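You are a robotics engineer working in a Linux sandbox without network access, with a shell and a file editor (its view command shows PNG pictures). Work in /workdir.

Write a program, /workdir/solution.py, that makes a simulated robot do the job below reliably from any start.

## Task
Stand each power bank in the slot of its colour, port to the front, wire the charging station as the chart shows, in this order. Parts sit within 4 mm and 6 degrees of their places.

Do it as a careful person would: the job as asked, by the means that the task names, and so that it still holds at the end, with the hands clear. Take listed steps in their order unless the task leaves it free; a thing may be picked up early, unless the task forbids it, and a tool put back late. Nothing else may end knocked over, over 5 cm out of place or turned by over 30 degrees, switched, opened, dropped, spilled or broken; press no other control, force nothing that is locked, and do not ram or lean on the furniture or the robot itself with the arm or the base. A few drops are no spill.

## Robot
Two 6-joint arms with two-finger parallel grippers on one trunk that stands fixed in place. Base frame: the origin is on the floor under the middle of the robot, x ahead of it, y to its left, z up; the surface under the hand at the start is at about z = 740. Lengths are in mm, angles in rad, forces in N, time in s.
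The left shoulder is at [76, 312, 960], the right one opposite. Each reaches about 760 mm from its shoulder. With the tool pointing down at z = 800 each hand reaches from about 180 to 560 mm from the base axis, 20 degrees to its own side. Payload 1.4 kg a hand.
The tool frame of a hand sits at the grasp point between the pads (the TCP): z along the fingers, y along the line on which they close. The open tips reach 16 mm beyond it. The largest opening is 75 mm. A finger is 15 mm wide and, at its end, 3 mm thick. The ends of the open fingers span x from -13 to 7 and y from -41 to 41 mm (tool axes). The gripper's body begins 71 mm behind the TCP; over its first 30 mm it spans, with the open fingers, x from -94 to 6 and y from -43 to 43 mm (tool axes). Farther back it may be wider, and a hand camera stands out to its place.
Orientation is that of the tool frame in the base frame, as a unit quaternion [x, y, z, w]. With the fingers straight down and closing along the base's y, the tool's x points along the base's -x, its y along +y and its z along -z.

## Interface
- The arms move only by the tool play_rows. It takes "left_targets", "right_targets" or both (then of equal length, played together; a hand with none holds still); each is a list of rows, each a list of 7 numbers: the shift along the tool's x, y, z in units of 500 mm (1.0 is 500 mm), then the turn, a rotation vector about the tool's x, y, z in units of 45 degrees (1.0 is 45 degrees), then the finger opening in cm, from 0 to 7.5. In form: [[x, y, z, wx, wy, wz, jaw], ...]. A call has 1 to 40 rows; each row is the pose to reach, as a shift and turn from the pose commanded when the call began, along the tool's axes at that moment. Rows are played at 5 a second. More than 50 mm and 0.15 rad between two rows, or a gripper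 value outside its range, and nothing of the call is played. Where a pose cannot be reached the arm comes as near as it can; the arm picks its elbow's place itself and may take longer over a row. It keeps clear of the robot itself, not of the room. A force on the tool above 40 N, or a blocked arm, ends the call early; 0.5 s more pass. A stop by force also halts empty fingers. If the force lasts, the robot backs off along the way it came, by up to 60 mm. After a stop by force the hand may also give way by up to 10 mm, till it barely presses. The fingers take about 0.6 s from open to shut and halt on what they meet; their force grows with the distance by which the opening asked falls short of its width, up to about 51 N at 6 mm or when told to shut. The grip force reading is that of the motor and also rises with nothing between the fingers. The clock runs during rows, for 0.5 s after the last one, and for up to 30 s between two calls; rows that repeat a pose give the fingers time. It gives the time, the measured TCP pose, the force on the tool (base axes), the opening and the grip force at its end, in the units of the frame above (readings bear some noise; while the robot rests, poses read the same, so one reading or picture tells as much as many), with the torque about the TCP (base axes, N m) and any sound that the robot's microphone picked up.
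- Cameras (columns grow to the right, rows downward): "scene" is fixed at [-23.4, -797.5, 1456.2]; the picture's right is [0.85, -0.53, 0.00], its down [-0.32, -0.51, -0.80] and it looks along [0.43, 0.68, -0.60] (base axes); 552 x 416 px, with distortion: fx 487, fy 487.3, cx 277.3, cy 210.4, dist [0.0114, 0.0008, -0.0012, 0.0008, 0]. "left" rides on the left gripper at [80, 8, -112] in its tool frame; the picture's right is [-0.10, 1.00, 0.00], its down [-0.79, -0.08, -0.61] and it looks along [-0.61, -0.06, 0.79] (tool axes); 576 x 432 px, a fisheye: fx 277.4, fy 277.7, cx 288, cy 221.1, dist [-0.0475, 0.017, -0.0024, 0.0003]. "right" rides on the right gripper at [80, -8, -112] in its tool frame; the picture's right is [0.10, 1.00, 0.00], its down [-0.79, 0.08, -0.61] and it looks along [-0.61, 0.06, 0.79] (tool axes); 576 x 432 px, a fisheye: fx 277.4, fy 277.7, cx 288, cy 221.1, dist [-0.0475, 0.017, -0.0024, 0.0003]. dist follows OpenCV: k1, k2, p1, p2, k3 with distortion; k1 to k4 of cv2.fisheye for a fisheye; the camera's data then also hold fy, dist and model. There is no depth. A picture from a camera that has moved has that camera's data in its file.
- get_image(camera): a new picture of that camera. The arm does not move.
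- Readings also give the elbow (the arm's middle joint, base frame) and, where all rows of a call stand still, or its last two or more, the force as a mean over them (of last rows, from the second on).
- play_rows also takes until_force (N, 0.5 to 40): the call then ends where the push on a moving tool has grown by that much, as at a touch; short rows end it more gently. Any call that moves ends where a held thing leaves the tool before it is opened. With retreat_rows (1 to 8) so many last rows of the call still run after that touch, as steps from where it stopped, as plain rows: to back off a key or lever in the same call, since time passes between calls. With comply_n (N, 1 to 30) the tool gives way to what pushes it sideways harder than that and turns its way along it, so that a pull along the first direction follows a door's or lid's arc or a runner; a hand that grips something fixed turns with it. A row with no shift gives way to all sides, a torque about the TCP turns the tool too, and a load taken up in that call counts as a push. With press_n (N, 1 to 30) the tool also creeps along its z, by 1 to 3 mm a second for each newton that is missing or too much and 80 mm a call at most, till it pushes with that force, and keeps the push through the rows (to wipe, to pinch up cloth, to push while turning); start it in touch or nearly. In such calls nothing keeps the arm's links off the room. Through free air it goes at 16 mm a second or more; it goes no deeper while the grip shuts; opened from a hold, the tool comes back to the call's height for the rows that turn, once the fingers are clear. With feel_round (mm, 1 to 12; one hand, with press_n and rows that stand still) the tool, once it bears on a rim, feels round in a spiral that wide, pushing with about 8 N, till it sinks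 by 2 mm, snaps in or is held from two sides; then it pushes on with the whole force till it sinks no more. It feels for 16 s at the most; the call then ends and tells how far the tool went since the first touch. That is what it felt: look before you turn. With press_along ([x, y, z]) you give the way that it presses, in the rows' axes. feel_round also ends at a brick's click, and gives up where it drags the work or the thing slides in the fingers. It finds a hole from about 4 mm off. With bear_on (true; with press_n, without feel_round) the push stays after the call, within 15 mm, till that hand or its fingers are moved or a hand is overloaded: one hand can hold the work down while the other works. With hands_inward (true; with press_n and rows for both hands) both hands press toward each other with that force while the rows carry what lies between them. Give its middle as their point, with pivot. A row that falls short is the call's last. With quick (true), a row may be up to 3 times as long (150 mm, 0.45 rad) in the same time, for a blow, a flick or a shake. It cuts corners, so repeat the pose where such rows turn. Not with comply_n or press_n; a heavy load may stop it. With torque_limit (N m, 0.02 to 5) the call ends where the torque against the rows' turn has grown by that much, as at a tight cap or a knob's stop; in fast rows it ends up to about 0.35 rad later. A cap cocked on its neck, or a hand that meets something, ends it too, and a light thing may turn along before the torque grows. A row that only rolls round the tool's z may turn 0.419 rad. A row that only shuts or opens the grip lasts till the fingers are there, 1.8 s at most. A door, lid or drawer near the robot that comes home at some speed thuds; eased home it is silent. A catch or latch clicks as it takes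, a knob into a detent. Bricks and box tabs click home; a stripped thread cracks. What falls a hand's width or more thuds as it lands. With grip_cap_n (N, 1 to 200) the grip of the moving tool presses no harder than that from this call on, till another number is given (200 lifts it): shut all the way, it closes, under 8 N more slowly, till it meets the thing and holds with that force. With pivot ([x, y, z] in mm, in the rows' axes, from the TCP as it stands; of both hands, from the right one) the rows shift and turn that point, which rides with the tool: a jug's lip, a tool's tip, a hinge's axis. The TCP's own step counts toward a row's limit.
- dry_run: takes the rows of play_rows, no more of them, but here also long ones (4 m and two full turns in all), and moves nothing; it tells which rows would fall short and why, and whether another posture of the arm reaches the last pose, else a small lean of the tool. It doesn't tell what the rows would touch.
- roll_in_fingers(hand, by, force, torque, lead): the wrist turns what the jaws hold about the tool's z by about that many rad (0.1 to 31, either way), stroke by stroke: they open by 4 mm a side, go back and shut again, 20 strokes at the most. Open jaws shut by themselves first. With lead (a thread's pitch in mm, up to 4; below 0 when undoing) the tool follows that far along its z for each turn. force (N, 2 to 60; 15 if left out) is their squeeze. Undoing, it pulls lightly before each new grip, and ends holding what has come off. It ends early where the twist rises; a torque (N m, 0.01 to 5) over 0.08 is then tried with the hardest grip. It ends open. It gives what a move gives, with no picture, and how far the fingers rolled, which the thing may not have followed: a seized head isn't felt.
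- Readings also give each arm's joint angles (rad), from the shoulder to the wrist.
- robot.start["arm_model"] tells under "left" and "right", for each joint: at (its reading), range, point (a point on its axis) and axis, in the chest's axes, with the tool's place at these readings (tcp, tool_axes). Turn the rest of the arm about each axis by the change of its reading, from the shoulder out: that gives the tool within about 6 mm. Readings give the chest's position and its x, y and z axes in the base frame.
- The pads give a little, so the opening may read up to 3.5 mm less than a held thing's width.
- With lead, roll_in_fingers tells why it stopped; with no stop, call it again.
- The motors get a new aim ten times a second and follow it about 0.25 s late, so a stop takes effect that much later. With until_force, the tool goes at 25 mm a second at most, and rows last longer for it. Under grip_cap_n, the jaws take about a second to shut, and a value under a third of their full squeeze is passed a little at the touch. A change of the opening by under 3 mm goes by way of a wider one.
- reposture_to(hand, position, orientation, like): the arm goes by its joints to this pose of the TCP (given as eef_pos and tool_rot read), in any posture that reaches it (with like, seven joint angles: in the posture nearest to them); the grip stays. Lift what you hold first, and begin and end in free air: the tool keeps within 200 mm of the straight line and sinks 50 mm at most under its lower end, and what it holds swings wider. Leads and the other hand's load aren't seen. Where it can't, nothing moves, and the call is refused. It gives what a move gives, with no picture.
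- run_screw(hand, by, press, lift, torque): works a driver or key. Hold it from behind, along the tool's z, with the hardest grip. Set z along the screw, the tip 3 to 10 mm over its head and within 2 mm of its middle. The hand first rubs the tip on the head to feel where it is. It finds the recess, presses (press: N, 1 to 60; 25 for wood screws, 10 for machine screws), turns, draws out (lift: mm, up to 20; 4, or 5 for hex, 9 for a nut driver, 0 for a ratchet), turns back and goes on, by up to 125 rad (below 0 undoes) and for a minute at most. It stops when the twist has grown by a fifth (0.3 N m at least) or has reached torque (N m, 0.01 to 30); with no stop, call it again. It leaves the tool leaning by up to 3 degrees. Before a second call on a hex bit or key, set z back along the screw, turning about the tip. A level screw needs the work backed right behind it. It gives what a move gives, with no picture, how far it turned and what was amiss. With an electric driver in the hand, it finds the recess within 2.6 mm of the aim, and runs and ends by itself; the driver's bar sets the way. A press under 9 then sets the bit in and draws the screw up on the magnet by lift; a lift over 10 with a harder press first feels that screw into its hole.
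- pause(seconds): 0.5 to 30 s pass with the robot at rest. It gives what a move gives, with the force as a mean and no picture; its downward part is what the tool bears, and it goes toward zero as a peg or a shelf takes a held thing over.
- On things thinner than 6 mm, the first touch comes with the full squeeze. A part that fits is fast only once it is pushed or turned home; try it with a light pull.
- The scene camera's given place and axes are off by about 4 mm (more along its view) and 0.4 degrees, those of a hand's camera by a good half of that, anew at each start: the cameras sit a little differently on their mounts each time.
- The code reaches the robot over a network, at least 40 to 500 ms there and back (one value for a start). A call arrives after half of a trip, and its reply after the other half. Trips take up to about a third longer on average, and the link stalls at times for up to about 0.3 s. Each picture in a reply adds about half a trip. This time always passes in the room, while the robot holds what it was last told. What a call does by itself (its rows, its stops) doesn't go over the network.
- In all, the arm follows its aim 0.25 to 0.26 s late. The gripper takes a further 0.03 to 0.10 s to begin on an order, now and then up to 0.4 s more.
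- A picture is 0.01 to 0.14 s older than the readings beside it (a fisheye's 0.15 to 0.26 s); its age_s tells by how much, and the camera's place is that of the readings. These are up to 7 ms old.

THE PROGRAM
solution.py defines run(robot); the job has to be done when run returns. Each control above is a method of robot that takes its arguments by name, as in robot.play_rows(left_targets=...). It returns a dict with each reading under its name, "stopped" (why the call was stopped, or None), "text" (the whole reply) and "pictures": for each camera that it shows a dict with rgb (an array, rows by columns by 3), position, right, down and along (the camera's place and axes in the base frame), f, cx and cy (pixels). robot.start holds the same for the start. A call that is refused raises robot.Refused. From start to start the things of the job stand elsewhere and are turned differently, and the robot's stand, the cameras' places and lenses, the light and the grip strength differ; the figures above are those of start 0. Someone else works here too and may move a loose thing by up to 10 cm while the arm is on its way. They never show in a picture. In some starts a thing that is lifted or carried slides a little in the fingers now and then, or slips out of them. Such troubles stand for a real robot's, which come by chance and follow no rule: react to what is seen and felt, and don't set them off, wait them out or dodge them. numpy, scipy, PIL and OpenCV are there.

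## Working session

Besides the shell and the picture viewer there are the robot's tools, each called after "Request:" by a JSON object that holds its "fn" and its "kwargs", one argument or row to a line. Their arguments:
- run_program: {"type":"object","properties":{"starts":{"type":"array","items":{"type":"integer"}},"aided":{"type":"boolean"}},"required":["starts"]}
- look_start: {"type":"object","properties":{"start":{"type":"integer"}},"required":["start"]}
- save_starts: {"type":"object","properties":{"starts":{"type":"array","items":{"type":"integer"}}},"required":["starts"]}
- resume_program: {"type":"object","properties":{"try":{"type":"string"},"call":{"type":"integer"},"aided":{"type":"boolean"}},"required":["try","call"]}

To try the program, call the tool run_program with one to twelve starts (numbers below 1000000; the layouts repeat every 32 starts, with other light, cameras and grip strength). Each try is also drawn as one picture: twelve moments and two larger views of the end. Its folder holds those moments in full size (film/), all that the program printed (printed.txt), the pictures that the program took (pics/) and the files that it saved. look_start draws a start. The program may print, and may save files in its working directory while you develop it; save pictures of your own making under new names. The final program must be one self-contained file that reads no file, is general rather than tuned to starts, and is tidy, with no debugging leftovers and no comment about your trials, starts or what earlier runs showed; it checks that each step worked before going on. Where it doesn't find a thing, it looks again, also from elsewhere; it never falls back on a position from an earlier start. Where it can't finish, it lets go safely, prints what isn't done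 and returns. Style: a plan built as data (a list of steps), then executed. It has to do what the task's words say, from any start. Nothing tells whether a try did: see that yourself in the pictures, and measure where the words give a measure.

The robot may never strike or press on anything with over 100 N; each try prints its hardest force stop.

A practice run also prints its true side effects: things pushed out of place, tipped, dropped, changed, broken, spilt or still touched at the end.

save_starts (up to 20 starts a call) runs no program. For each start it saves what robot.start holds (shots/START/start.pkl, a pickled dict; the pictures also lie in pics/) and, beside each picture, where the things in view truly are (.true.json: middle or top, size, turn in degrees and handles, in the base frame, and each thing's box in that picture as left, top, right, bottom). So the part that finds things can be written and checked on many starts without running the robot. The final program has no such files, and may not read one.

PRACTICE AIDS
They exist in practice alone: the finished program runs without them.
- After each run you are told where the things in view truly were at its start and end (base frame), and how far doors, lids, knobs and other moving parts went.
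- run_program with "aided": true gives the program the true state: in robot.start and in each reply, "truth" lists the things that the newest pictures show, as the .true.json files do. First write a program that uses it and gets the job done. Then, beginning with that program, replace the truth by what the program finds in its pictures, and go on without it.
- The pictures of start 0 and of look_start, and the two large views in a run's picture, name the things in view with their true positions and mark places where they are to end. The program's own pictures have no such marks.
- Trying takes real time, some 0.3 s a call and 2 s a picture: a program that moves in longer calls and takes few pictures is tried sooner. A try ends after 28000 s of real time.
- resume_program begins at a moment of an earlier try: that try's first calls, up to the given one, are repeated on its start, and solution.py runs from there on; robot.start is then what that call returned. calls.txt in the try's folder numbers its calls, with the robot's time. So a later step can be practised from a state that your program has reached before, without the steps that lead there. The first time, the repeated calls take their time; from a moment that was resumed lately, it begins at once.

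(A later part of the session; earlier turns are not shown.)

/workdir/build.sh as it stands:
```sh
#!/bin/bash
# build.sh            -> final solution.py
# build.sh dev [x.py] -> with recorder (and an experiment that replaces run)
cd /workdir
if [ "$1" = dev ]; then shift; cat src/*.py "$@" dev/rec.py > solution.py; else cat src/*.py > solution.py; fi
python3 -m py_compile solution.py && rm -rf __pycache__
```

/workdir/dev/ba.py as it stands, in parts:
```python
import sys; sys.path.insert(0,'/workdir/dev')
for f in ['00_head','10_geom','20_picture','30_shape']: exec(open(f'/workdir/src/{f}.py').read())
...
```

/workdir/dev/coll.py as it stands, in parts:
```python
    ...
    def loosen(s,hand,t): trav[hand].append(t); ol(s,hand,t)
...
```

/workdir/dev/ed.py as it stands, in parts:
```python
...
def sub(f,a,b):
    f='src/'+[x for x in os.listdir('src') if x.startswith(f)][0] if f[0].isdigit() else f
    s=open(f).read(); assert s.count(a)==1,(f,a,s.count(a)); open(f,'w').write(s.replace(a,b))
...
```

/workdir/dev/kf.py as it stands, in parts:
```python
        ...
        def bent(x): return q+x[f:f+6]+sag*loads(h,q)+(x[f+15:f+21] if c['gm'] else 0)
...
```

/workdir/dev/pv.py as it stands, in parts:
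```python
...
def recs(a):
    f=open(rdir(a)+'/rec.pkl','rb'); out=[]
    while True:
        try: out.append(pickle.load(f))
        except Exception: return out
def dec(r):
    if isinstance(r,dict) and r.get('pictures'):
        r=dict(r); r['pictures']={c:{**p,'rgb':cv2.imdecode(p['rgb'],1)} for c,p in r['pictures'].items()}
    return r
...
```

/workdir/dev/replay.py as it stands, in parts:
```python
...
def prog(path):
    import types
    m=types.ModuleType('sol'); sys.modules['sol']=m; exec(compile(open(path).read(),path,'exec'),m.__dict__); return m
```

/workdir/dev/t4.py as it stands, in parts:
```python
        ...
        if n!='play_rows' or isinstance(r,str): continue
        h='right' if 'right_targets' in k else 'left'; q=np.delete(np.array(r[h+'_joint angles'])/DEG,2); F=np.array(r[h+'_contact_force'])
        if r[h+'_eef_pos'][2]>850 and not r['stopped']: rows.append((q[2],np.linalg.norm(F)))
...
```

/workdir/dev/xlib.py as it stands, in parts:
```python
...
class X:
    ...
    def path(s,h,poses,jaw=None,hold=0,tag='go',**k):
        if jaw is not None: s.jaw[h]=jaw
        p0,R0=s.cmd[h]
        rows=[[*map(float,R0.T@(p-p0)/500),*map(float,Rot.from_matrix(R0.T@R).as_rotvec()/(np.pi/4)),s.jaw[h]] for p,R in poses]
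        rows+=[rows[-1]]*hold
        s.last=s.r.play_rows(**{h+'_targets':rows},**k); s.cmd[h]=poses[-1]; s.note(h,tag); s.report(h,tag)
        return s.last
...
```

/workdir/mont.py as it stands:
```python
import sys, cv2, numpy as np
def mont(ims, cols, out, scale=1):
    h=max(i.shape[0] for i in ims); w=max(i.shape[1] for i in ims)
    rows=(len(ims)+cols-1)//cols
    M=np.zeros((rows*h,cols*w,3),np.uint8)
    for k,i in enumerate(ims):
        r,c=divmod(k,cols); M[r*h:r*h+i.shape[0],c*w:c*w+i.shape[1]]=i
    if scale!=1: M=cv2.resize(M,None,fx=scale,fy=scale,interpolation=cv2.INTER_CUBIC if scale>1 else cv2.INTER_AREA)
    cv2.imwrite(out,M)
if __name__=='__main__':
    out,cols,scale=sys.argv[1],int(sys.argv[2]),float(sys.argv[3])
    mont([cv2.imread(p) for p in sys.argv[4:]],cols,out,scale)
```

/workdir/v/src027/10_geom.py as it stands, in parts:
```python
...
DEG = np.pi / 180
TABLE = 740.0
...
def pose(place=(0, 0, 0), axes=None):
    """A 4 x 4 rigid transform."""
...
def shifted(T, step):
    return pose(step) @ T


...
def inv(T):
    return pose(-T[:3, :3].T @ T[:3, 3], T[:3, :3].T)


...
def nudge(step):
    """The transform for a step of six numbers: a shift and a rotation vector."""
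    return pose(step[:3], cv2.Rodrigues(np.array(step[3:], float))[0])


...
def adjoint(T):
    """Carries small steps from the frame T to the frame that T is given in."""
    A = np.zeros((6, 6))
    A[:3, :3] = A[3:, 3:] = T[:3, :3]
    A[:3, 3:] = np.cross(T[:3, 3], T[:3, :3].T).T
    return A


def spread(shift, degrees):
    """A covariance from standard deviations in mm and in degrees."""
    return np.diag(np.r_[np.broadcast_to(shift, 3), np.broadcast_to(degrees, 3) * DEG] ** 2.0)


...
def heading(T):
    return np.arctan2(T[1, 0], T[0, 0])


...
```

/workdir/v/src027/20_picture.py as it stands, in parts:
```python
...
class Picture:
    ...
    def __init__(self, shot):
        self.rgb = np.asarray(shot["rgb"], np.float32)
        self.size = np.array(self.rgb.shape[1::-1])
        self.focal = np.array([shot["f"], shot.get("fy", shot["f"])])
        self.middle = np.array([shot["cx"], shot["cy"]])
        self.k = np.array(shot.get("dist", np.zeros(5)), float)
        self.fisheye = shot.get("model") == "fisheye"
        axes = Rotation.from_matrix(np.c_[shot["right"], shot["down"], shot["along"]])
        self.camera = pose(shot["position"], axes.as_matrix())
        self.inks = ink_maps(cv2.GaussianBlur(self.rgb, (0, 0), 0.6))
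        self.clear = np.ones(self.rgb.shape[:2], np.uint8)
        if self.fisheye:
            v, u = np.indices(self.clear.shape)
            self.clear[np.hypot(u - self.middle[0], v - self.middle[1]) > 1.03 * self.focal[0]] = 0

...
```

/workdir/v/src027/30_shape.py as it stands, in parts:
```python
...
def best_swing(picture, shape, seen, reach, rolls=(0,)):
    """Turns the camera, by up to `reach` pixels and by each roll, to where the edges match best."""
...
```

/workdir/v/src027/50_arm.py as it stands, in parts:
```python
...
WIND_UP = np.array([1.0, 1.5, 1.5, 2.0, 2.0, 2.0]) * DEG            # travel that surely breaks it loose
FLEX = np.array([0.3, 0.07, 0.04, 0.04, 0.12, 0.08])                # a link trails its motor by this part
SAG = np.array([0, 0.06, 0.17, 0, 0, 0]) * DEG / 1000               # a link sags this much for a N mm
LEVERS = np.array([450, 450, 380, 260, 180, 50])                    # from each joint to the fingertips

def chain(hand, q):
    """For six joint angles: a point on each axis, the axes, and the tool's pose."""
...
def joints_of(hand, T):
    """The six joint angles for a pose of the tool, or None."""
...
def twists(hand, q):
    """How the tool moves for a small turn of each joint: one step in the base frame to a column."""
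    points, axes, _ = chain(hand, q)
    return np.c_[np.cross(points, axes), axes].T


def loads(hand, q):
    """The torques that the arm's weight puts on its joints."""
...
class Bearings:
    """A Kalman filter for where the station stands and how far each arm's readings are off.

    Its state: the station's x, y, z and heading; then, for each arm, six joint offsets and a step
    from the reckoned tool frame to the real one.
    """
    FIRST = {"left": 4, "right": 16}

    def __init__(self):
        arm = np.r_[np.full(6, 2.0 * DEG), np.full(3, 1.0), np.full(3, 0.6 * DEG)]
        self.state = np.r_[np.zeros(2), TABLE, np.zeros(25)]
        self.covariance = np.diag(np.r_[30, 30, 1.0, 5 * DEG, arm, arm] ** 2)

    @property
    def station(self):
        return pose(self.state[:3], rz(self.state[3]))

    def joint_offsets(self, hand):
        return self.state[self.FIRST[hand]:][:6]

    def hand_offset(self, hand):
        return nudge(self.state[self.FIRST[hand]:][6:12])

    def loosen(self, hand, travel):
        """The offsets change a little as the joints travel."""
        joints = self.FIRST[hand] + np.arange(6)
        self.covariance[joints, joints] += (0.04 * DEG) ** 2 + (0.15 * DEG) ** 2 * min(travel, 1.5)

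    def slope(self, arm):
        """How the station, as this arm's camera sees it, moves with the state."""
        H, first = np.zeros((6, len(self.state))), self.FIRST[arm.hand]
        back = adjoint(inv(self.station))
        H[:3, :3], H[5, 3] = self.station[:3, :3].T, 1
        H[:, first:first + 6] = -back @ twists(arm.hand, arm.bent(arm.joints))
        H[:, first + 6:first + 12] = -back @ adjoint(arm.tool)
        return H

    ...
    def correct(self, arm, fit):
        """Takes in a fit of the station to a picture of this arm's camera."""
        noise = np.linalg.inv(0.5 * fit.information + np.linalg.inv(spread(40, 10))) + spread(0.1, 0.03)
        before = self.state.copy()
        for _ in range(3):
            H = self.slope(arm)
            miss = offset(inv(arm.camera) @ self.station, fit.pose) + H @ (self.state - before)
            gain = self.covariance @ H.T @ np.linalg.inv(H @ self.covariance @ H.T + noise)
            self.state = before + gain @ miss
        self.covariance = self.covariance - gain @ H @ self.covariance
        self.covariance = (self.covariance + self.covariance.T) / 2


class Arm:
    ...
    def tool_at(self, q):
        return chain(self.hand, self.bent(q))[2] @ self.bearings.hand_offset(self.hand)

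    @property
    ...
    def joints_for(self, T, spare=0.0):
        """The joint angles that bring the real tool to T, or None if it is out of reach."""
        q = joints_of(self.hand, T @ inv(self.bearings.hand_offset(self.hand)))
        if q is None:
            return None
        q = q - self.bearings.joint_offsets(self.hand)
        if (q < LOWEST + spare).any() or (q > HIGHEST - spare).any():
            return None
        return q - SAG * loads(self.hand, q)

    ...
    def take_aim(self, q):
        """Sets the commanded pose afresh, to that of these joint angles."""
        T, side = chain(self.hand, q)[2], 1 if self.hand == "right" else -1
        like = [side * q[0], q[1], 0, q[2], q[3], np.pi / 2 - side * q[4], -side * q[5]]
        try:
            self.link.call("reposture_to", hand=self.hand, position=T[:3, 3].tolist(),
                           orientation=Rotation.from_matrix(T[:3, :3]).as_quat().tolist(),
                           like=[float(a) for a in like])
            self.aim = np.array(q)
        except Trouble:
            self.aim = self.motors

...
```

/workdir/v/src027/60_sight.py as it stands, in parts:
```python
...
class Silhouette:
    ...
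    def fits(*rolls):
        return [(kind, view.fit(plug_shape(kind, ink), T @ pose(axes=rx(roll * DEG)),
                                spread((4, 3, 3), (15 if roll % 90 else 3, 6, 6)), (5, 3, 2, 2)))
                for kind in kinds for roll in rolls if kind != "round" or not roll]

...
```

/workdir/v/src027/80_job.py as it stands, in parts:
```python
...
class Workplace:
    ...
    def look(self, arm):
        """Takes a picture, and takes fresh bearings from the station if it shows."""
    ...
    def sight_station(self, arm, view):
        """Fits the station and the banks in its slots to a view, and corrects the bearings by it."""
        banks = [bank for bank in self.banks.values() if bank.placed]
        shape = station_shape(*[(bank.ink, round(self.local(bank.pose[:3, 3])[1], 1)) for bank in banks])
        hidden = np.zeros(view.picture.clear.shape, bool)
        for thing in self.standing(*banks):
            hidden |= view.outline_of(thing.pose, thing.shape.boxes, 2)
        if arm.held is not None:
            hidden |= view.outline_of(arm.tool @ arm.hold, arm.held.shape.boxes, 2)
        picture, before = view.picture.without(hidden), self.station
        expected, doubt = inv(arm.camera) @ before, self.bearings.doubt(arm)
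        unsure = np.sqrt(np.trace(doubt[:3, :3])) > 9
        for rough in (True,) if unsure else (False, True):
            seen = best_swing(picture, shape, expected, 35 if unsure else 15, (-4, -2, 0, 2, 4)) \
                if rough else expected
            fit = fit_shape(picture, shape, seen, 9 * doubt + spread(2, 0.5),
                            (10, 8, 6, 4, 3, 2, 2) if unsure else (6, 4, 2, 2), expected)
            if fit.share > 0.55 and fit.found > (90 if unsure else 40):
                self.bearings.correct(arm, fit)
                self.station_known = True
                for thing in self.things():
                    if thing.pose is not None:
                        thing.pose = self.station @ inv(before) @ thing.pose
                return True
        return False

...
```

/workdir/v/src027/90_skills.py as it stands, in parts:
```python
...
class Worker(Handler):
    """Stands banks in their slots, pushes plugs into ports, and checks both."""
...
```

```bash
cd /workdir; cat dev/ed.py; cat dev/rec.py; grep -n "def best_swing" -A32 src/30_shape.py; grep -n "def spot_station" -A40 src/60_sight.py
```

```text
import os,re; os.chdir('/workdir')
def sub(f,a,b):
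    f='src/'+[x for x in os.listdir('src') if x.startswith(f)][0] if f[0].isdigit() else f
    s=open(f).read(); assert s.count(a)==1,(f,a,s.count(a)); open(f,'w').write(s.replace(a,b))
def func(f,name,new):
    """replace a function or method (with decorators) by new text"""
    f='src/'+[x for x in os.listdir('src') if x.startswith(f)][0]
    L=open(f).read().split('\n'); i=[k for k,l in enumerate(L) if re.match(rf'\s*def {name}\(',l)]; assert len(i)==1,(name,i); i=i[0]
    ind=len(L[i])-len(L[i].lstrip()); j=i+1
    while j<len(L) and (not L[j].strip() or len(L[j])-len(L[j].lstrip())>ind): j+=1
    while not L[j-1].strip(): j-=1
    while L[i-1].strip().startswith('@'): i-=1
    new=new.strip('\n').split('\n') if new.strip() else []
    if not new:
        while j<len(L) and not L[j].strip() and j<len(L)-2: j+=1
    open(f,'w').write('\n'.join(L[:i]+new+L[j:]))


# ======== DEV recorder
import pickle as _pk, time as _tm, traceback as _tb, os as _os
np.set_printoptions(precision=2,suppress=True,linewidth=200)
_S={'n':0,'t':0,'log':None,'truth':None}
def log(*a):
    if _S['log']: print(f"{_S['n']:4d} {_S['t']:5.0f}",*a,file=_S['log'],flush=True)
class _Rec:
    def __init__(s,robot):
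        s._r=robot; s.start=robot.start; s.Refused=robot.Refused; s.n=0; s.f=open('rec.pkl','wb'); s._w(('start',{},robot.start))
    def _w(s,x):
        n,k,r=x
        if isinstance(r,dict) and r.get('pictures'):
            r=dict(r); r['pictures']={c:{**p,'rgb':cv2.imencode('.png',np.asarray(p['rgb']))[1]} for c,p in r['pictures'].items()}
        _pk.dump((n,k,r),s.f); s.f.flush()
    def __getattr__(s,name):
        def call(**k):
            s.n+=1; _S['n']=s.n
            if s.n>_S.get('cap',640): raise RuntimeError('dev cap')
            try: r=getattr(s._r,name)(**k)
            except s.Refused as e:
                s._w((name,k,'refused: '+str(e))); log('REFUSED',name,e); raise
            s._w((name,k,r)); _note(name,r)
            return r
        return call
def _note(name,r):
    _S['t']=r.get('time',_S['t'])
    if name=='get_image': _S['truth']=r.get('truth')
    if r.get('stopped'): log('STOPPED',r['stopped'])
    if r.get('heard'): log('HEARD',r['heard'])
    if name!='dry_run':
        for l in r.get('text','').split('\n'):
            if 'short' in l: log('SHORT',l[:250])
def show(T): return 'None' if T is None else f'{T[:3,3].round(1)} h{heading(T)/DEG:.1f} p{-np.arcsin(np.clip(T[2,0],-1,1))/DEG:.1f} r{np.arctan2(T[2,1],T[2,2])/DEG:.1f}'
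def showtool(T): return f'{apply(T,FINGERTIP).round(1)} yaw{np.arctan2(-T[0,1],T[1,1])/DEG:.0f} lean{np.arctan2(-T[2,0],-T[2,2])*-1/DEG:.0f} roll{np.arcsin(T[2,1])/DEG:.0f}'
def tru(t):
    T=[x for x in _S['truth'] or [] if ('bank' if t.is_bank else 'plug') in x['name']]
    if not T or t.pose is None: return ''
    x=min(T,key=lambda x:np.linalg.norm(x['centre']-t.pose[:3,3]))
    if np.linalg.norm(x['centre']-t.pose[:3,3])>45: return '| no truth'
    return f"| true {x['name'][:5]} {x['centre']} h{(x['yaw']+270)%360-180:.0f} tilt{x['tilt']} z{x['foot_top_z']}"
def _wrap(cls,name,before=None,after=None):
    f=getattr(cls,name,None)
    if f is None: return
    def g(s,*a,**k):
        try:
            if before: before(s,*a,**k)
        except Exception as e: log('LOGERR',name,repr(e))
        try: r=f(s,*a,**k)
        except Trouble as e:
            if not getattr(e,'said',0): log('TROUBLE in',name,':',e); e.said=1
            raise
        try:
            if after: after(s,r,*a,**k)
        except Exception as e: log('LOGERR',name,repr(e))
        return r
    setattr(cls,name,g)
_D=np.array([1,1,1,1/DEG,1/DEG,1/DEG])
def _fit(s,r,*a,**k): _S['fit']=r
def _lf(): return f"fit {_S['fit'].share:.2f}/{_S['fit'].found:.0f}"
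_fs=fit_shape
def fit_shape(*a,**k):
    r=_fs(*a,**k); _S['fit']=r; return r
_wrap(Worker,'__init__',after=lambda s,r,*a:_S.update(w=s))
_wrap(Arm,'stroke',after=lambda s,r,*a:s.held and not s.held.is_bank and _S.update(raw=_S['w'].tip_place(s).round(1)))
def _look(s,v,arm):
    _pk.dump((_S['n'],dict(camera=v.camera,tool=arm.tool,W=s.station,opening=arm.opening,hold=arm.hold if arm.held else None,held=arm.held and (arm.held.kind,arm.held.ink,arm.held.port),hand=arm.hand,clear=np.packbits(v.picture.clear),st=v.station is not None)),_S['views']); _S['views'].flush()
_wrap(Worker,'look',after=_look)
def L(s,T): return show(inv(s.station)@T) if T is not None else 'None'
_wrap(Worker,'survey',after=lambda s,r:[log('station',show(s.station),'chart',show(s.chart))]+[log('  ',t,L(s,t.pose),round(t.range) if t.pose is not None else '',t.port_seen or '') for t in s.things()])
_wrap(Worker,'sight_station',after=lambda s,r,arm,v:_S.update(st=r))
_wrap(Worker,'stand',lambda s,b:log('=== stand',b)); _wrap(Worker,'connect',lambda s,p:log('=== connect',p[0],p[0].port))
_wrap(Worker,'look_from',after=lambda s,r,poses,p,*a,**k:log('look',s.local(p).round()[:2],s.active.hand if r else 'NO VIEW','st',_S.get('st')))
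_wrap(Worker,'look_for_port',after=lambda s,r,b:log('look_for_port',b.port_seen,L(s,b.pose),tru(b)))
_wrap(Worker,'find',after=lambda s,r,*a,**k:[log('found',t,L(s,t.pose),round(t.range),'turn',round(s.turn_home(t,t.pose)/DEG),tru(t)) for t in r])
_wrap(Worker,'see_again',after=lambda s,r,v,t:log('see_again',r,L(s,t.pose),_lf(),'st',_S.get('st'),tru(t)))
_wrap(Worker,'close_on',lambda s,arm,t,g:log('close_on',arm.hand,t,showtool(upright(t)[0]@g.tool),'open',round(g.opening),'cost',round(g.cost,1)),lambda s,r,arm,t,*a:log('NO GRIP') if not r else log('holding',arm.opening,'hold',show(inv(pose(FINGERTIP,tool_axes(0,0)))@arm.hold)))
_wrap(Arm,'stroke',after=lambda s,r,goal,way,*a:log('  stroke miss',(apply(s.tool,FINGERTIP)-apply(goal,FINGERTIP)).round(1),'F',s.reading('contact_force')))
_wrap(Arm,'rub',after=lambda s,r,goal,*a:log('  rub miss',(apply(s.tool,FINGERTIP)-apply(goal,FINGERTIP)).round(1),'F',s.reading('contact_force')))
_wrap(Arm,'grip',after=lambda s,r,jaw,*a:jaw==0 and log('  shut',s.opening))
_wrap(Worker,'see_held',lambda s,arm,v:_S.update(hold=arm.hold),lambda s,r,arm,v:log('see_held',r,_lf(),'change',(offset(_S['hold'],arm.hold)*_D).round(1),'open',arm.opening,'st',_S.get('st')))
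_wrap(Worker,'resting_place',after=lambda s,r,arm:log('rest',arm.held,L(s,r@arm.hold),showtool(r)))
_wrap(Worker,'way_to_rake',after=lambda s,r,p:log('rake',p,r[0].hand,showtool(pose(axes=r[1])),'hook',r[2],'step',r[3].round()))
_wrap(Worker,'lay',lambda s,arm,tool,side:log('lay',side))
_wrap(Worker,'lose',lambda s,t,p:log('lose',t,s.local(p).round()[:2]))
_wrap(Worker,'release',lambda s,arm,*a:log('release',arm.held,L(s,arm.tool@arm.hold)))
_wrap(Worker,'see_port',after=lambda s,r,v,b:log('see_port',b,r,np.array(spot_port(v,b.ink,s.slot(b)) or ()),'st',_S.get('st'),tru(b)))
_wrap(Worker,'see_gap',after=lambda s,r,v,p:log('see_gap',p.port,r and round(r,1),'st',_S.get('st')))
_wrap(Worker,'drive_home',lambda s,arm:log('  TOUCH',arm.held.kind,arm.held.port,_S.get('raw'),s.tip_place(arm)[2].round(1)),lambda s,r,arm:log('  AFTER',r,s.tip_place(arm)))
for _n in('take','fetch','push_in','move','rake','set_down'): _wrap(Worker,_n)
_wrap(Worker,'press_home',lambda s,p:log('press_home',p))
_wrap(Worker,'recover',lambda s:log('recover'))
_run=run
def run(robot):
    t=_tm.process_time(); _S['log']=open('log.txt','w'); _S['views']=open('views.pkl','wb')
    try: _run(_Rec(robot))
    except Exception: print(_tb.format_exc()[-700:]); log(_tb.format_exc())
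    log('cpu',round(_tm.process_time()-t))
def restore(robot,cls=None):
    d=_pk.load(open('/workdir/v/snap.pkl','rb')); robot.start={**d['last'],**robot.start}; w=Worker(robot); T=w.things()
    w.bearings.state,w.bearings.covariance=d['b']; w.station_known=w.surveyed=True; w.active=w.arms.get(d['active']); w.bare=d['bare']; w.chart=d['chart']; w.tangled=d['tangled']; w.last_places={T[i]:p for i,p in d['last_places'].items()}
    for t,x in zip(T,d['things']): t.__dict__.update(x)
    for h,x in d['arms'].items(): w.arms[h].__dict__.update(x); w.arms[h].held=None if x['held'] is None else T[x['held']]
    return w
def sound(r): return [l for l in r['text'].split('\n') if not l.startswith(('left_','right_','chest','time','left joints','right joints'))]
156:def best_swing(picture, shape, seen, reach, rolls=(0,)):
157-    """Turns the camera, by up to `reach` pixels and by each roll, to where the edges match best."""
158-    layers = cv2.GaussianBlur(picture.inks, (0, 0), 1.2) / LEAST_STEP
159-    ids, points, pixels, normals = edge_points(picture, shape, seen)
160-    if len(ids) < 6:
161-        return seen
162-    pick = np.linspace(0, len(ids) - 1, min(len(ids), 300)).astype(int)
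163-    inks, normals = shape.samples[ids[pick], 13].astype(int), normals[pick]
164-    weight, local = shape.samples[ids[pick], 14], apply(seen, points[pick])
165-    steps = np.arange(-reach, reach + 1, 2.5) / picture.focal[0]
166-    turns = Rotation.from_rotvec(grid(steps, steps, np.array(rolls) * DEG)).as_matrix()
167-    moved = picture.project(local @ turns.transpose(0, 2, 1))
168-    sides = [np.clip(np.round(moved + s * normals).astype(int), 0, picture.size - 1) for s in (-2, 2)]
169-    inner, outer = (layers[u[..., 1], u[..., 0], inks] for u in sides)
170-    score = (np.clip(inner - outer, -0.5, 1.5) * picture.shows(moved)) @ weight
171-    return pose(axes=turns[score.argmax()]) @ seen
172-
173-
86:def spot_station(view):
87-    """The likeliest pose of the station, by the colours of its parts."""
88-    probes = {ink: grid([10, 50, 90], [y - 14, y + 14], [25]) for ink, y in SLOTS.items()}
89-    layers = {ink: soft(ndimage.binary_dilation(view.masks[ink], iterations=3), 2) for ink in SLOTS}
90-    probes.update(pale=grid([10, 75], [-200, -130, -90, -30, 30, 90], [65]),
91-                  dark=grid([10, 50, 95], [-282, -242], [65]),
92-                  bare=grid([-25], [-260, -165, -60, 0, 60, 150, 250], [0]))
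93-    layers.update({ink: soft(view.masks[ink], 2) for ink in ("pale", "dark", "bare")})
94-    best = np.array([500.0, 20, 0])
95-    for steps in (grid(np.arange(-130, 131, 10), np.arange(-260, 261, 10), np.arange(-16, 17, 4) * DEG),
96-                  grid(np.arange(-10, 11, 2), np.arange(-10, 11, 2), np.arange(-4, 4.1, 1) * DEG)):
97-        places = best + steps
98-        scores = sum(view.rate(layers[ink], points, np.ones(len(points)), places, 0.4)
99-                     for ink, points in probes.items())
100-        best = places[scores.argmax()]
101-    return place_pose(best)
102-
103-
104-def spot_chart(views, station):
105-    """The likeliest pose of the chart's foot, by the leads that are drawn on it."""
106-    turn = np.linspace(0, np.pi, 11)
107-    probes = {ink: apply(CHART_LEAN, np.c_[0 * turn, (a + b + (a - b) * np.cos(turn)) / 2,
108-                                           163 - (160 - low) * np.abs(np.sin(turn)) ** 0.75])
109-              for ink, (a, b, low) in CHART_LINES.items()}
110-    layers = []
111-    for view in views:
112-        view = copy.copy(view)
113-        view.picture = view.picture.without(view.outline_of(station, np.r_[STATION.boxes, GAPS], 2))
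114-        for ink, points in probes.items():
115-            mask = view.masks[ink] & (view.picture.clear > 0)
116-            thin = mask & ~ndimage.binary_opening(mask, np.ones((7, 7)))
117-            layers.append((view, points, ndimage.distance_transform_edt(~thin)))
118-    best = np.r_[apply(station, (220, 0, 0))[:2], heading(station)]
119-    for step, count, width in ((16, 8, 8), (5, 4, 4), (1.5, 3, 2)):
120-        span = np.arange(-count, count + 1) * step
121-        places = best + grid(span, span, span * 0.2 * DEG)
122-        scores = sum(view.rate(np.exp(-distance / width), points, np.ones(len(points)), places, 0.3)
123-                     for view, points, distance in layers)
124-        best = places[scores.argmax()]
125-    return place_pose(best)
126-
```

```bash
cd /workdir; grep -n "def is_upside_down" -A25 src/60_sight.py; grep -n "def spot_plugs" -A60 src/60_sight.py; grep -n "def fit_plug" -A25 src/60_sight.py; cat dev/x21.py
```

```text
263:def is_upside_down(view, T):
264-    """Tells if the larger line of lettering plainly shows below the smaller on the broad side of a bank at T."""
265-    eye, zs = apply(inv(T), view.camera[:3, 3]), np.arange(-17, 17.1, 0.5)
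266-    pixels = view.pixels(apply(T, grid(np.arange(-20, 21), [np.sign(eye[1]) * BANK[1] / 2], zs)))
267-    if np.linalg.norm(eye) > min(330, abs(eye[1]) / 0.5) or not view.picture.shows(pixels).all():
268-        return False
269-    light = np.log(view.picture.colours(pixels.reshape(-1, len(zs), 2)).min(2).mean(0) + 20)
270-    lines = np.convolve(light, np.repeat([-1 / 8, 0, 1 / 9, 0, -1 / 8], [4, 6, 9, 6, 4]), "valid")
271-    lower, upper = max(zip(lines, lines[25:]), key=sum)
272-    return upper > 0.01 and lower > 1.3 * upper + 0.02
273-
274-
275-PLUG_PROBES = np.r_[np.c_[grid([-10, -5, 0, 5, 10], [-3, 0, 3], [5]), np.ones(15)],
276-                    np.c_[grid([-16, -20, -25, -30], [0], [4]), np.full(4, 2.0)],
277-                    np.c_[grid([19, 22, 25], [0], [4]), np.full(3, -2.0)],
278-                    np.c_[grid([-8, 8], [-14, 14], [4]), np.full(4, -1.0)],
279-                    np.c_[grid([-22], [-9, 9], [4]), np.full(2, -1.5)]]
280-
281-
282-def fit_plug(view, kinds, ink, T):
283-    """The best (kind, fit) of a plug that lies near this pose: flat, on its edge, or held aslant by its cable."""
284-    def fits(*rolls):
285-        return [(kind, view.fit(plug_shape(kind, ink), T @ pose(axes=rx(roll * DEG)),
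286-                                spread((4, 3, 3), (15 if roll % 90 else 3, 6, 6)), (5, 3, 2, 2)))
287-                for kind in kinds for roll in rolls if kind != "round" or not roll]
288-
296:def spot_plugs(view, kinds, ink, hidden):
297-    """All plugs of these kinds and this ink that lie in the view, as (kind, fit), the best first."""
298-    mask = view.masks[ink] & ~hidden
299-    layer = soft(mask, 0.8)
300-    around = grid(np.arange(-14, 15, 2), np.arange(-14, 15, 2), np.arange(0, 360, 8) * DEG)
301-    found = []
302-    for spot in thick_spots(view, mask, 5, 3.6, 18, 14)[:10]:
303-        places = around + np.r_[spot[:2], 0]
304-        scores = view.rate(layer, PLUG_PROBES[:, :3], PLUG_PROBES[:, 3], places, 0.3)
305-        change = places - places[scores.argmax()]
306-        rivals = [True, np.cos(change[:, 2]) < -0.5, np.hypot(*change[:, :2].T) > 11]
307-        fits = [fit_plug(view, kinds, ink, place_pose(places[i], 5))
308-                for i in [(scores * among).argmax() for among in rivals]
309-                if scores[i] > max(12, scores.max() - 7)]
310-        found += [(kind, fit) for kind, fit in fits if fit.share > 0.55 and fit.found > 15]
311-    found.sort(key=lambda pair: -pair[1].share)
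312-    return [(kind, fit) for i, (kind, fit) in enumerate(found)
313-            if all(apart(fit.pose, other.pose) > 12 for _, other in found[:i])]
314-
315-
282:def fit_plug(view, kinds, ink, T):
283-    """The best (kind, fit) of a plug that lies near this pose: flat, on its edge, or held aslant by its cable."""
284-    def fits(*rolls):
285-        return [(kind, view.fit(plug_shape(kind, ink), T @ pose(axes=rx(roll * DEG)),
286-                                spread((4, 3, 3), (15 if roll % 90 else 3, 6, 6)), (5, 3, 2, 2)))
287-                for kind in kinds for roll in rolls if kind != "round" or not roll]
288-
289-    def worth(pair):
290-        return pair[1].share - 0.1 * min(1, 2 * abs(pair[1].pose[2, 1]))
291-
292-    best = max(fits(0, 90), key=worth)
293-    return max([best] + fits(45, -45), key=worth) if 0.55 < best[1].share < 0.9 else best
294-
295-
296-def spot_plugs(view, kinds, ink, hidden):
297-    """All plugs of these kinds and this ink that lie in the view, as (kind, fit), the best first."""
298-    mask = view.masks[ink] & ~hidden
299-    layer = soft(mask, 0.8)
300-    around = grid(np.arange(-14, 15, 2), np.arange(-14, 15, 2), np.arange(0, 360, 8) * DEG)
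301-    found = []
302-    for spot in thick_spots(view, mask, 5, 3.6, 18, 14)[:10]:
303-        places = around + np.r_[spot[:2], 0]
304-        scores = view.rate(layer, PLUG_PROBES[:, :3], PLUG_PROBES[:, 3], places, 0.3)
305-        change = places - places[scores.argmax()]
306-        rivals = [True, np.cos(change[:, 2]) < -0.5, np.hypot(*change[:, :2].T) > 11]
307-        fits = [fit_plug(view, kinds, ink, place_pose(places[i], 5))

# experiment: let each bank go near the rack, then stand it
def run(robot):
    _S['cap']=420; w=Worker(robot); carry_out(w,[Survey()])
    rng=np.random.default_rng(int(abs(robot.start['left_eef_pos'][0])*10))
    for ink in ('blue','red','green'):
        b=w.banks[ink]
        try:
            arm=w.fetch([b])
            for k in range(2000):
                d=(rng.uniform(-85,10),rng.uniform(-35,35),rng.uniform(30,75)); yaw=rng.uniform(-35,35)
                T=w.slot(b)@pose(d,rz(yaw*DEG))@inv(arm.hold)
                if arm.joints_for(T,2*DEG) is not None and 9<w.room().clearance(T,w.balls(arm,45))and w.room().clearance(T,w.balls(arm))<22: break
            w.go(arm,T); log('DROP',ink,np.round(d),round(yaw))
            arm.grip(45,2)
            w.lose(b,arm.tool[:3,3]); arm.held=None; b.port_seen=False
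        except Trouble as e: print(e); w.recover()
        carry_out(w,[Stand(ink)]); ok=b.placed; print(ink,ok)
        if not ok: break
    w.park()
```

```bash
cd /workdir; cat dev/replay.py; ls runs | tail -30; head -40 runs/028_start1011/log.txt
```

```text
# replays a recorded run through a program file:  from replay import *; g=prog(path); r=Replay('9'); g['_run'](r)
from pv import *
class Done(BaseException): pass
class Replay:
    class Refused(Exception): pass
    def __init__(s,a,stop=None,check=True): s.R=recs(a); s.start=dec(s.R[0][2]); s.n=0; s.stop=stop; s.check=check
    def __getattr__(s,name):
        def call(**k):
            s.n+=1
            if s.n>=len(s.R) or (s.stop and s.n>s.stop): raise Done
            n,k0,r=s.R[s.n]
            if n!=name: print('DIVERGED at',s.n,n,name); raise Done
            if isinstance(r,str): raise s.Refused(r)
            return dec(r)
        return call
def prog(path):
    import types
    m=types.ModuleType('sol'); sys.modules['sol']=m; exec(compile(open(path).read(),path,'exec'),m.__dict__); return m
025_start374
025_start408
025_start441
025_start474
026_start64
026_start66
026_start67
026_start72
026_start77
026_start80
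026_start87
026_start91
026_start92
026_start93
026_start94
026_start95
027_start1000
027_start1001
027_start1002
027_start1003
027_start1004
027_start1005
027_start1006
027_start1007
027_start1008
027_start1009
027_start1010
027_start1011
028_start1003
028_start1011
  15    37 station [488.9 -48.7 739.7] h-2.4 p-0.0 r0.0 chart [216.9  36.9   0.3] h-8.5 p-0.0 r0.0
  15    37    red bank [ 30.1 377.6  28.3] h6.6 p0.0 r-0.0 325 
  15    37    green bank [ 60.1 503.9  28.3] h-74.8 p-0.0 r0.0 401 
  15    37    blue bank [ 40.6 319.2  28.3] h2.6 p0.0 r-0.0 257 
  15    37    red large plug None  
  15    37    red small plug [-97.9 309.    4.8] h-68.3 p-0.0 r-0.0 287 
  15    37    green large plug [-117.6 -347.8    4.8] h132.2 p0.0 r0.0 311 
  15    37    green small plug [-148.8 -374.9    4.8] h128.4 p-0.0 r0.0 321 
  15    37    blue large plug [154.7 279.5   4.8] h-72.0 p0.0 r-0.0 352 
  15    37    blue small plug [193.8 290.7   4.8] h-71.3 p0.0 r-0.0 379 
  15    37    yellow large plug [ -15.4 -280.1    4.8] h74.6 p0.0 r0.0 320 
  15    37    yellow small plug [ -54.  -267.6    4.8] h74.5 p0.0 r0.0 306 
  15    37    black round plug None  
  15    37    black round plug None  
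  15    37 === stand blue bank
  17    47 look [ 42. 319.] left st True
  17    47 found blue bank [ 41.3 319.5  28.3] h2.8 p0.0 r-0.0 234 turn -3 | true power [550.0, 279.0, 768.0] h3 tilt0 z[740.0, 796.0]
  19    52 look [ 42. 321.] left st True
  19    52 look_for_port True [ 41.1 319.5  28.2] h2.9 p0.0 r-0.0 | true power [550.0, 279.0, 768.0] h3 tilt0 z[740.0, 796.0]
  21    57 see_again True [ 42.9 319.   27. ] h3.1 p0.0 r-0.0 fit 0.91/73 st True | true power [550.0, 279.0, 768.0] h3 tilt0 z[740.0, 796.0]
  21    57 close_on left blue bank [543.  266.5 774.7] yaw1 lean-15 roll-0 open 46 cost 0.0
  22    61   stroke miss [0.1 0.2 0.6] F [-0.1, -0.4, 2.3]
  23    63   shut 21.6
  24    65 holding 21.6 hold [-2.1  0.  -7.9] h0.0 p15.0 r0.0
  26    69 see_held True fit 0.31/18 change [-0.8  0.1 -0.6  0.  -1.  -0.1] open 21.6 st True
  29    76   stroke miss [-0.4 -1.  -9.5] F [0.7, 0.6, 0.6]
  31    81 release blue bank [ 51.3 151.9  37.8] h-0.2 p-4.6 r0.1
  36    90 see_port blue bank True [ 0.84  0.45 -1.52] st True | true power [559.0, 112.0, 774.0] h0 tilt0 z[746.0, 802.0]
  36    90 === stand red bank
  38    96 look [ 31. 377.] left st True
  38    96 found red bank [ 31.3 376.2  28.1] h6.4 p-0.0 r-0.0 237 turn -6 | true power [539.0, 336.0, 768.0] h6 tilt0 z[740.0, 796.0]
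  40   102 look [ 31. 376.] left st True
  40   102 look_for_port True [ 30.2 376.8  28.1] h6.6 p0.0 r-0.0 | true power [539.0, 336.0, 768.0] h6 tilt0 z[740.0, 796.0]
  42   107 see_again True [ 34.1 377.1  25.4] h6.7 p0.0 r-0.0 fit 0.91/73 st True | true power [539.0, 336.0, 768.0] h6 tilt0 z[740.0, 796.0]
  42   107 close_on left red bank [534.3 325.7 773.1] yaw5 lean-15 roll-0 open 46 cost 0.0
  43   111   stroke miss [-0.9  0.  -0.8] F [0.4, -0.4, 1.9]
  44   112   shut 21.6
  45   114 holding 21.6 hold [ 0.1  0.  -5.6] h0.0 p14.8 r0.0
  47   117 see_held True fit 0.45/24 change [-4.4 -0.1  2.9 -0.  -1.6  0.2] open 21.6 st True
  50   125   stroke miss [ -1.9  -1.1 -11.3] F [1.0, -0.9, 0.9]
```

```bash
cd /workdir; cat > /tmp/e1.py <<'EOF'
import sys; sys.path.insert(0,'/workdir/dev')
from ed import *
sub('50',"""FLEX = np.array([0.3, 0.07, 0.04, 0.04, 0.12, 0.08])                # a link trails its motor by this part
SAG = np.array([0, 0.06, 0.17, 0, 0, 0]) * DEG / 1000               # a link sags this much for a N mm
""","""FLEX = np.array([0.36, 0.07, 0.04, 0.04, 0.12, 0.08])               # a link trails its motor by this part
SAG = np.array([0, 0.1, 0, 0.35, 0, 0]) * DEG / 1000                # a link sags this much for a N mm
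OFFSETS = np.array([0.4, 0.6, 0.5, 3.5, 1.5, 2.5]) * DEG            # how far a joint's reading is commonly off
ZERO_POSTURE = np.array([0, 30, 90, 60, 0, 0]) * DEG                # here the tool's place reads true all the same
""")
sub('50','''    Its state: the station's x, y, z and heading; then, for each arm, six joint offsets and a step
    from the reckoned tool frame to the real one.
    """
    FIRST = {"left": 4, "right": 16}

    def __init__(self):
        arm = np.r_[np.full(6, 2.0 * DEG), np.full(3, 1.0), np.full(3, 0.6 * DEG)]
        self.state = np.r_[np.zeros(2), TABLE, np.zeros(25)]
        self.covariance = np.diag(np.r_[30, 30, 1.0, 5 * DEG, arm, arm] ** 2)
''','''    Its state: the station's x, y, z and heading; then, for each arm, six joint offsets, a step
    from the reckoned tool frame to the real one, and a shift of the whole arm.
    """
    FIRST = {"left": 4, "right": 19}

    def __init__(self):
        self.state = np.r_[np.zeros(2), TABLE, np.zeros(31)]
        self.covariance = np.diag(np.r_[30, 30, 1.0, 5 * DEG, np.zeros(30)] ** 2)
        doubts = np.diag(np.r_[OFFSETS, np.repeat([1.0, 0.6 * DEG, 1.5], 3)] ** 2)
        for hand, first in self.FIRST.items():
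            points, axes, tool = chain(hand, ZERO_POSTURE)
            own, ties = slice(first, first + 15), np.eye(15)
            ties[12:, :6] = -np.cross(axes, tool[:3, 3] - points).T
            self.state[own][12:] = ties[12:, :6] @ (SAG * loads(hand, ZERO_POSTURE))
            self.covariance[own, own] = ties @ doubts @ ties.T
''')
sub('50','''        return nudge(self.state[self.FIRST[hand]:][6:12])
''','''        return nudge(self.state[self.FIRST[hand]:][6:12])

    def arm_shift(self, hand):
        return self.state[self.FIRST[hand]:][12:15]
''')
sub('50',"(0.15 * DEG) ** 2 * min(travel, 1.5)","(0.1 * DEG) ** 2 * min(travel, 1.5)")
sub('50','''        H[:, first:first + 6] = -back @ twists(arm.hand, arm.bent(arm.joints))
        H[:, first + 6:first + 12] = -back @ adjoint(arm.tool)
''','''        H[:, first:first + 6] = -back @ adjoint(pose(self.arm_shift(arm.hand))) \\
            @ twists(arm.hand, arm.bent(arm.joints))
        H[:, first + 6:first + 12] = -back @ adjoint(arm.tool)
        H[:, first + 12:first + 15] = -back[:, :3]
''')
sub('50',"+ spread(0.1, 0.03)","+ spread(0.15, 0.04)")
sub('50','''        return chain(self.hand, self.bent(q))[2] @ self.bearings.hand_offset(self.hand)
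''','''        return shifted(chain(self.hand, self.bent(q))[2] @ self.bearings.hand_offset(self.hand),
                       self.bearings.arm_shift(self.hand))
''')
sub('50','''        q = joints_of(self.hand, T @ inv(self.bearings.hand_offset(self.hand)))
''','''        q = joints_of(self.hand, shifted(T, -self.bearings.arm_shift(self.hand))
                      @ inv(self.bearings.hand_offset(self.hand)))
''')
EOF
python3 /tmp/e1.py; grep -n "bearings\." src/*.py | grep -v "^src/50"; ./build.sh dev; cat dev/pv.py | head -30
```

```text
src/80_job.py:30:        return self.bearings.station
src/80_job.py:159:            self.bearings.state[[0, 1, 3]] = *station[:2, 3], heading(station)
src/80_job.py:188:        expected, doubt = inv(arm.camera) @ before, self.bearings.doubt(arm)
src/80_job.py:196:                self.bearings.correct(arm, fit)
# pv.py RUNDIR-prefix out cols zoom x0 y0 x1 y1 n n n...   (n = picture index in rec.pkl by call number)
import sys,glob,pickle,cv2,numpy as np
sys.path.insert(0,'/workdir')
from mont import mont
def rdir(a):
    a=str(a).split('_'); return glob.glob(f'/workdir/runs/{int(a[0]):03d}_start'+(a[1] if len(a)>1 else '*'))[0]
def recs(a):
    f=open(rdir(a)+'/rec.pkl','rb'); out=[]
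    while True:
        try: out.append(pickle.load(f))
        except Exception: return out
def dec(r):
    if isinstance(r,dict) and r.get('pictures'):
        r=dict(r); r['pictures']={c:{**p,'rgb':cv2.imdecode(p['rgb'],1)} for c,p in r['pictures'].items()}
    return r
if __name__=='__main__':
    R=recs(sys.argv[1]); cols=int(sys.argv[2]); k=float(sys.argv[3]); x0,y0,x1,y1=map(int,sys.argv[4].split(',')) if ',' in sys.argv[4] else (0,0,576,432); ims=[]
    idx=[]
    for a in sys.argv[5:]:
        if '-' in a: lo,hi=map(int,a.split('-')); idx+=[i for i in range(lo,min(hi+1,len(R))) if R[i][0]=='get_image']
        else: idx.append(int(a))
    for i in idx:
        for c,p in dec(R[i][2])['pictures'].items():
            im=p['rgb'][...,::-1]; im=im[y0:y1,x0:x1]; im=cv2.resize(im if c=='scene' else im[::-1,::-1],None,fx=k,fy=k,interpolation=cv2.INTER_CUBIC if k>=1 else cv2.INTER_AREA)
            cv2.putText(im,f'{i} {c[0]}',(2,15),0,.5,(0,255,255)); ims.append(im)
    mont(ims,cols,'/workdir/v/a.png')
```

```bash
cd /workdir; cat > /tmp/e2.py <<'EOF'
import sys; sys.path.insert(0,'/workdir/dev')
from ed import *
sub('80','''        for rough in (True,) if unsure else (False, True):
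            seen = best_swing(picture, shape, expected, 35 if unsure else 15, (-4, -2, 0, 2, 4)) \\
                if rough else expected
''','''        for reach in (35, 70) if unsure else (0, 15):
            seen = best_swing(picture, shape, expected, reach, (-4, -2, 0, 2, 4)) if reach else expected
''')
EOF
python3 /tmp/e2.py; cat v/src027/*.py > /tmp/old.py; cat src/*.py > /tmp/new.py
cat > dev/sv.py <<'EOF'
# survey pictures of recorded runs through the old and the new sighting
from replay import *
import time
np.set_printoptions(precision=1,suppress=True,linewidth=200)
old=prog('/tmp/old.py'); new=prog('/tmp/new.py')
def views(a):
    R=recs(a); out=[]; aim={}; last=R[0][2]
    w=old.Worker(type('r',(),{'start':last})())
    for h,arm in w.arms.items(): aim[h]=old.chain(h,arm.motors)[2]
    for n,k,r in R[1:]:
        if isinstance(r,str): continue
        if n=='reposture_to': aim[k['hand']]=old.pose(k['position'],old.Rotation.from_quat(k['orientation']).as_matrix()); last=r
        elif n=='play_rows':
            for h in aim:
                if h+'_targets' in k: aim[h]=aim[h]@old.nudge(np.array(k[h+'_targets'][-1][:6])*np.repeat([500,np.pi/4],3))
            last=r
        elif n=='get_image':
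            h=k['camera']; out.append((h,old.joints_of(h,aim[h]),last,dec(r)))
            if len(out)==6: return out
class Fake:
    class Refused(Exception): pass
    def get_image(s,camera): return s.pic
for a in sys.argv[1:]:
    V=views(a); tr=[x for v in V for x in v[3].get('truth') or [] if 'hub' in x['name']]
    for name,m in (('old',old),('new',new)):
        rb=Fake(); rb.start=V[0][2]; w=m.Worker(rb); s=''; t=time.time()
        fs=m.fit_shape; fits=[]
        def f(*a,**k): r=fs(*a,**k); fits.append(r); return r
        m.fit_shape=f
        for h,aim,last,pic in V:
            w.link.reply=last; rb.pic=pic; arm=w.arms[h]; arm.aim=aim; w.bearings.loosen(h,1); fits.clear()
            v=w.look(arm); s+=f" {'+' if v.station is not None else '-'}{fits[-1].share:.2f}/{fits[-1].found:.0f}({len(fits)})"
        m.fit_shape=fs
        print(a,name,s,w.station[:3,3],round(m.heading(w.station)/m.DEG,1),'R',w.bearings.joint_offsets('right')/m.DEG,round(time.time()-t),flush=True)
EOF
cd dev; python3 sv.py 28_1011 28_1003 26_87 26_64 25_371 2>&1 | tail -20
```

```text
28_1011 old  -0.25/133(2) +0.55/224(1) -0.51/332(2) +0.91/699(2) +0.89/406(1) +0.84/629(1) [497.4 -34.9 739.8] -1.1 R [-3.9  1.1  0.9  4.8  3.1  4.9] 1
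28_1011 new  -0.31/125(3) -0.49/173(2) -0.40/268(2) +0.91/700(2) +0.89/407(1) +0.84/627(1) [510.2 -41.5 739.9] -0.3 R [0. 0. 0. 0. 0. 0.] 4
28_1003 old  -0.52/331(2) -0.18/47(1) -0.53/132(1) +0.90/677(2) +0.81/373(1) +0.84/606(1) [453.   53.2 740. ] -1.3 R [0. 0. 0. 0. 0. 0.] 2
28_1003 new  +0.88/561(2) +0.58/91(1) +0.67/195(1) +0.90/680(2) +0.81/374(1) +0.84/604(1) [460.7  59.6 740.1] -0.1 R [-0.3 -0.4 -0.1  0.9  0.3 -4.4] 1
26_87 old  -0.42/252(2) +0.81/357(1) +0.78/444(1) +0.89/683(2) +0.89/403(1) +0.83/618(1) [521.3 -98.2 740.3] -1.1 R [-0.3 -1.1 -0.4 -2.3 -0.4  3.4] 1
26_87 new  +0.91/611(2) +0.81/357(1) +0.78/443(1) +0.89/683(2) +0.88/401(1) +0.83/618(1) [510.5 -90.9 740.3] -0.3 R [-0.4 -1.  -0.1 -1.3 -0.5  4.1] 1
26_64 old  +0.91/617(2) +0.69/170(1) +0.72/418(1) +0.90/699(2) +0.89/415(1) +0.81/581(1) [454.3 -42.9 739.9] -0.4 R [-0.5 -0.8 -0.6  1.7  0.2  0.3] 1
26_64 new  +0.91/616(2) +0.69/171(1) +0.72/418(1) +0.90/699(2) +0.89/415(1) +0.81/582(1) [460.7 -40.3 740.1] -0.1 R [-0.3 -0.6 -0.   1.5  0.1  0.6] 1
Traceback (most recent call last):
  File "/workdir/dev/sv.py", line 24, in <module>
    V=views(a); tr=[x for v in V for x in v[3].get('truth') or [] if 'hub' in x['name']]
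  File "/workdir/dev/sv.py", line 7, in views
    R=recs(a); out=[]; aim={}; last=R[0][2]
  File "/workdir/dev/pv.py", line 8, in recs
    f=open(rdir(a)+'/rec.pkl','rb'); out=[]
           ~~~~^^^
  File "/workdir/dev/pv.py", line 6, in rdir
    a=str(a).split('_'); return glob.glob(f'/workdir/runs/{int(a[0]):03d}_start'+(a[1] if len(a)>1 else '*'))[0]
                                ~~~~~~~~~~~~~~~~~~~~~~~~~~~~~~~~~~~~~~~~~~~~~~~~~~~~~~~~~~~~~~~~~~~~~~~~~~~~~^^^
IndexError: list index out of range
```

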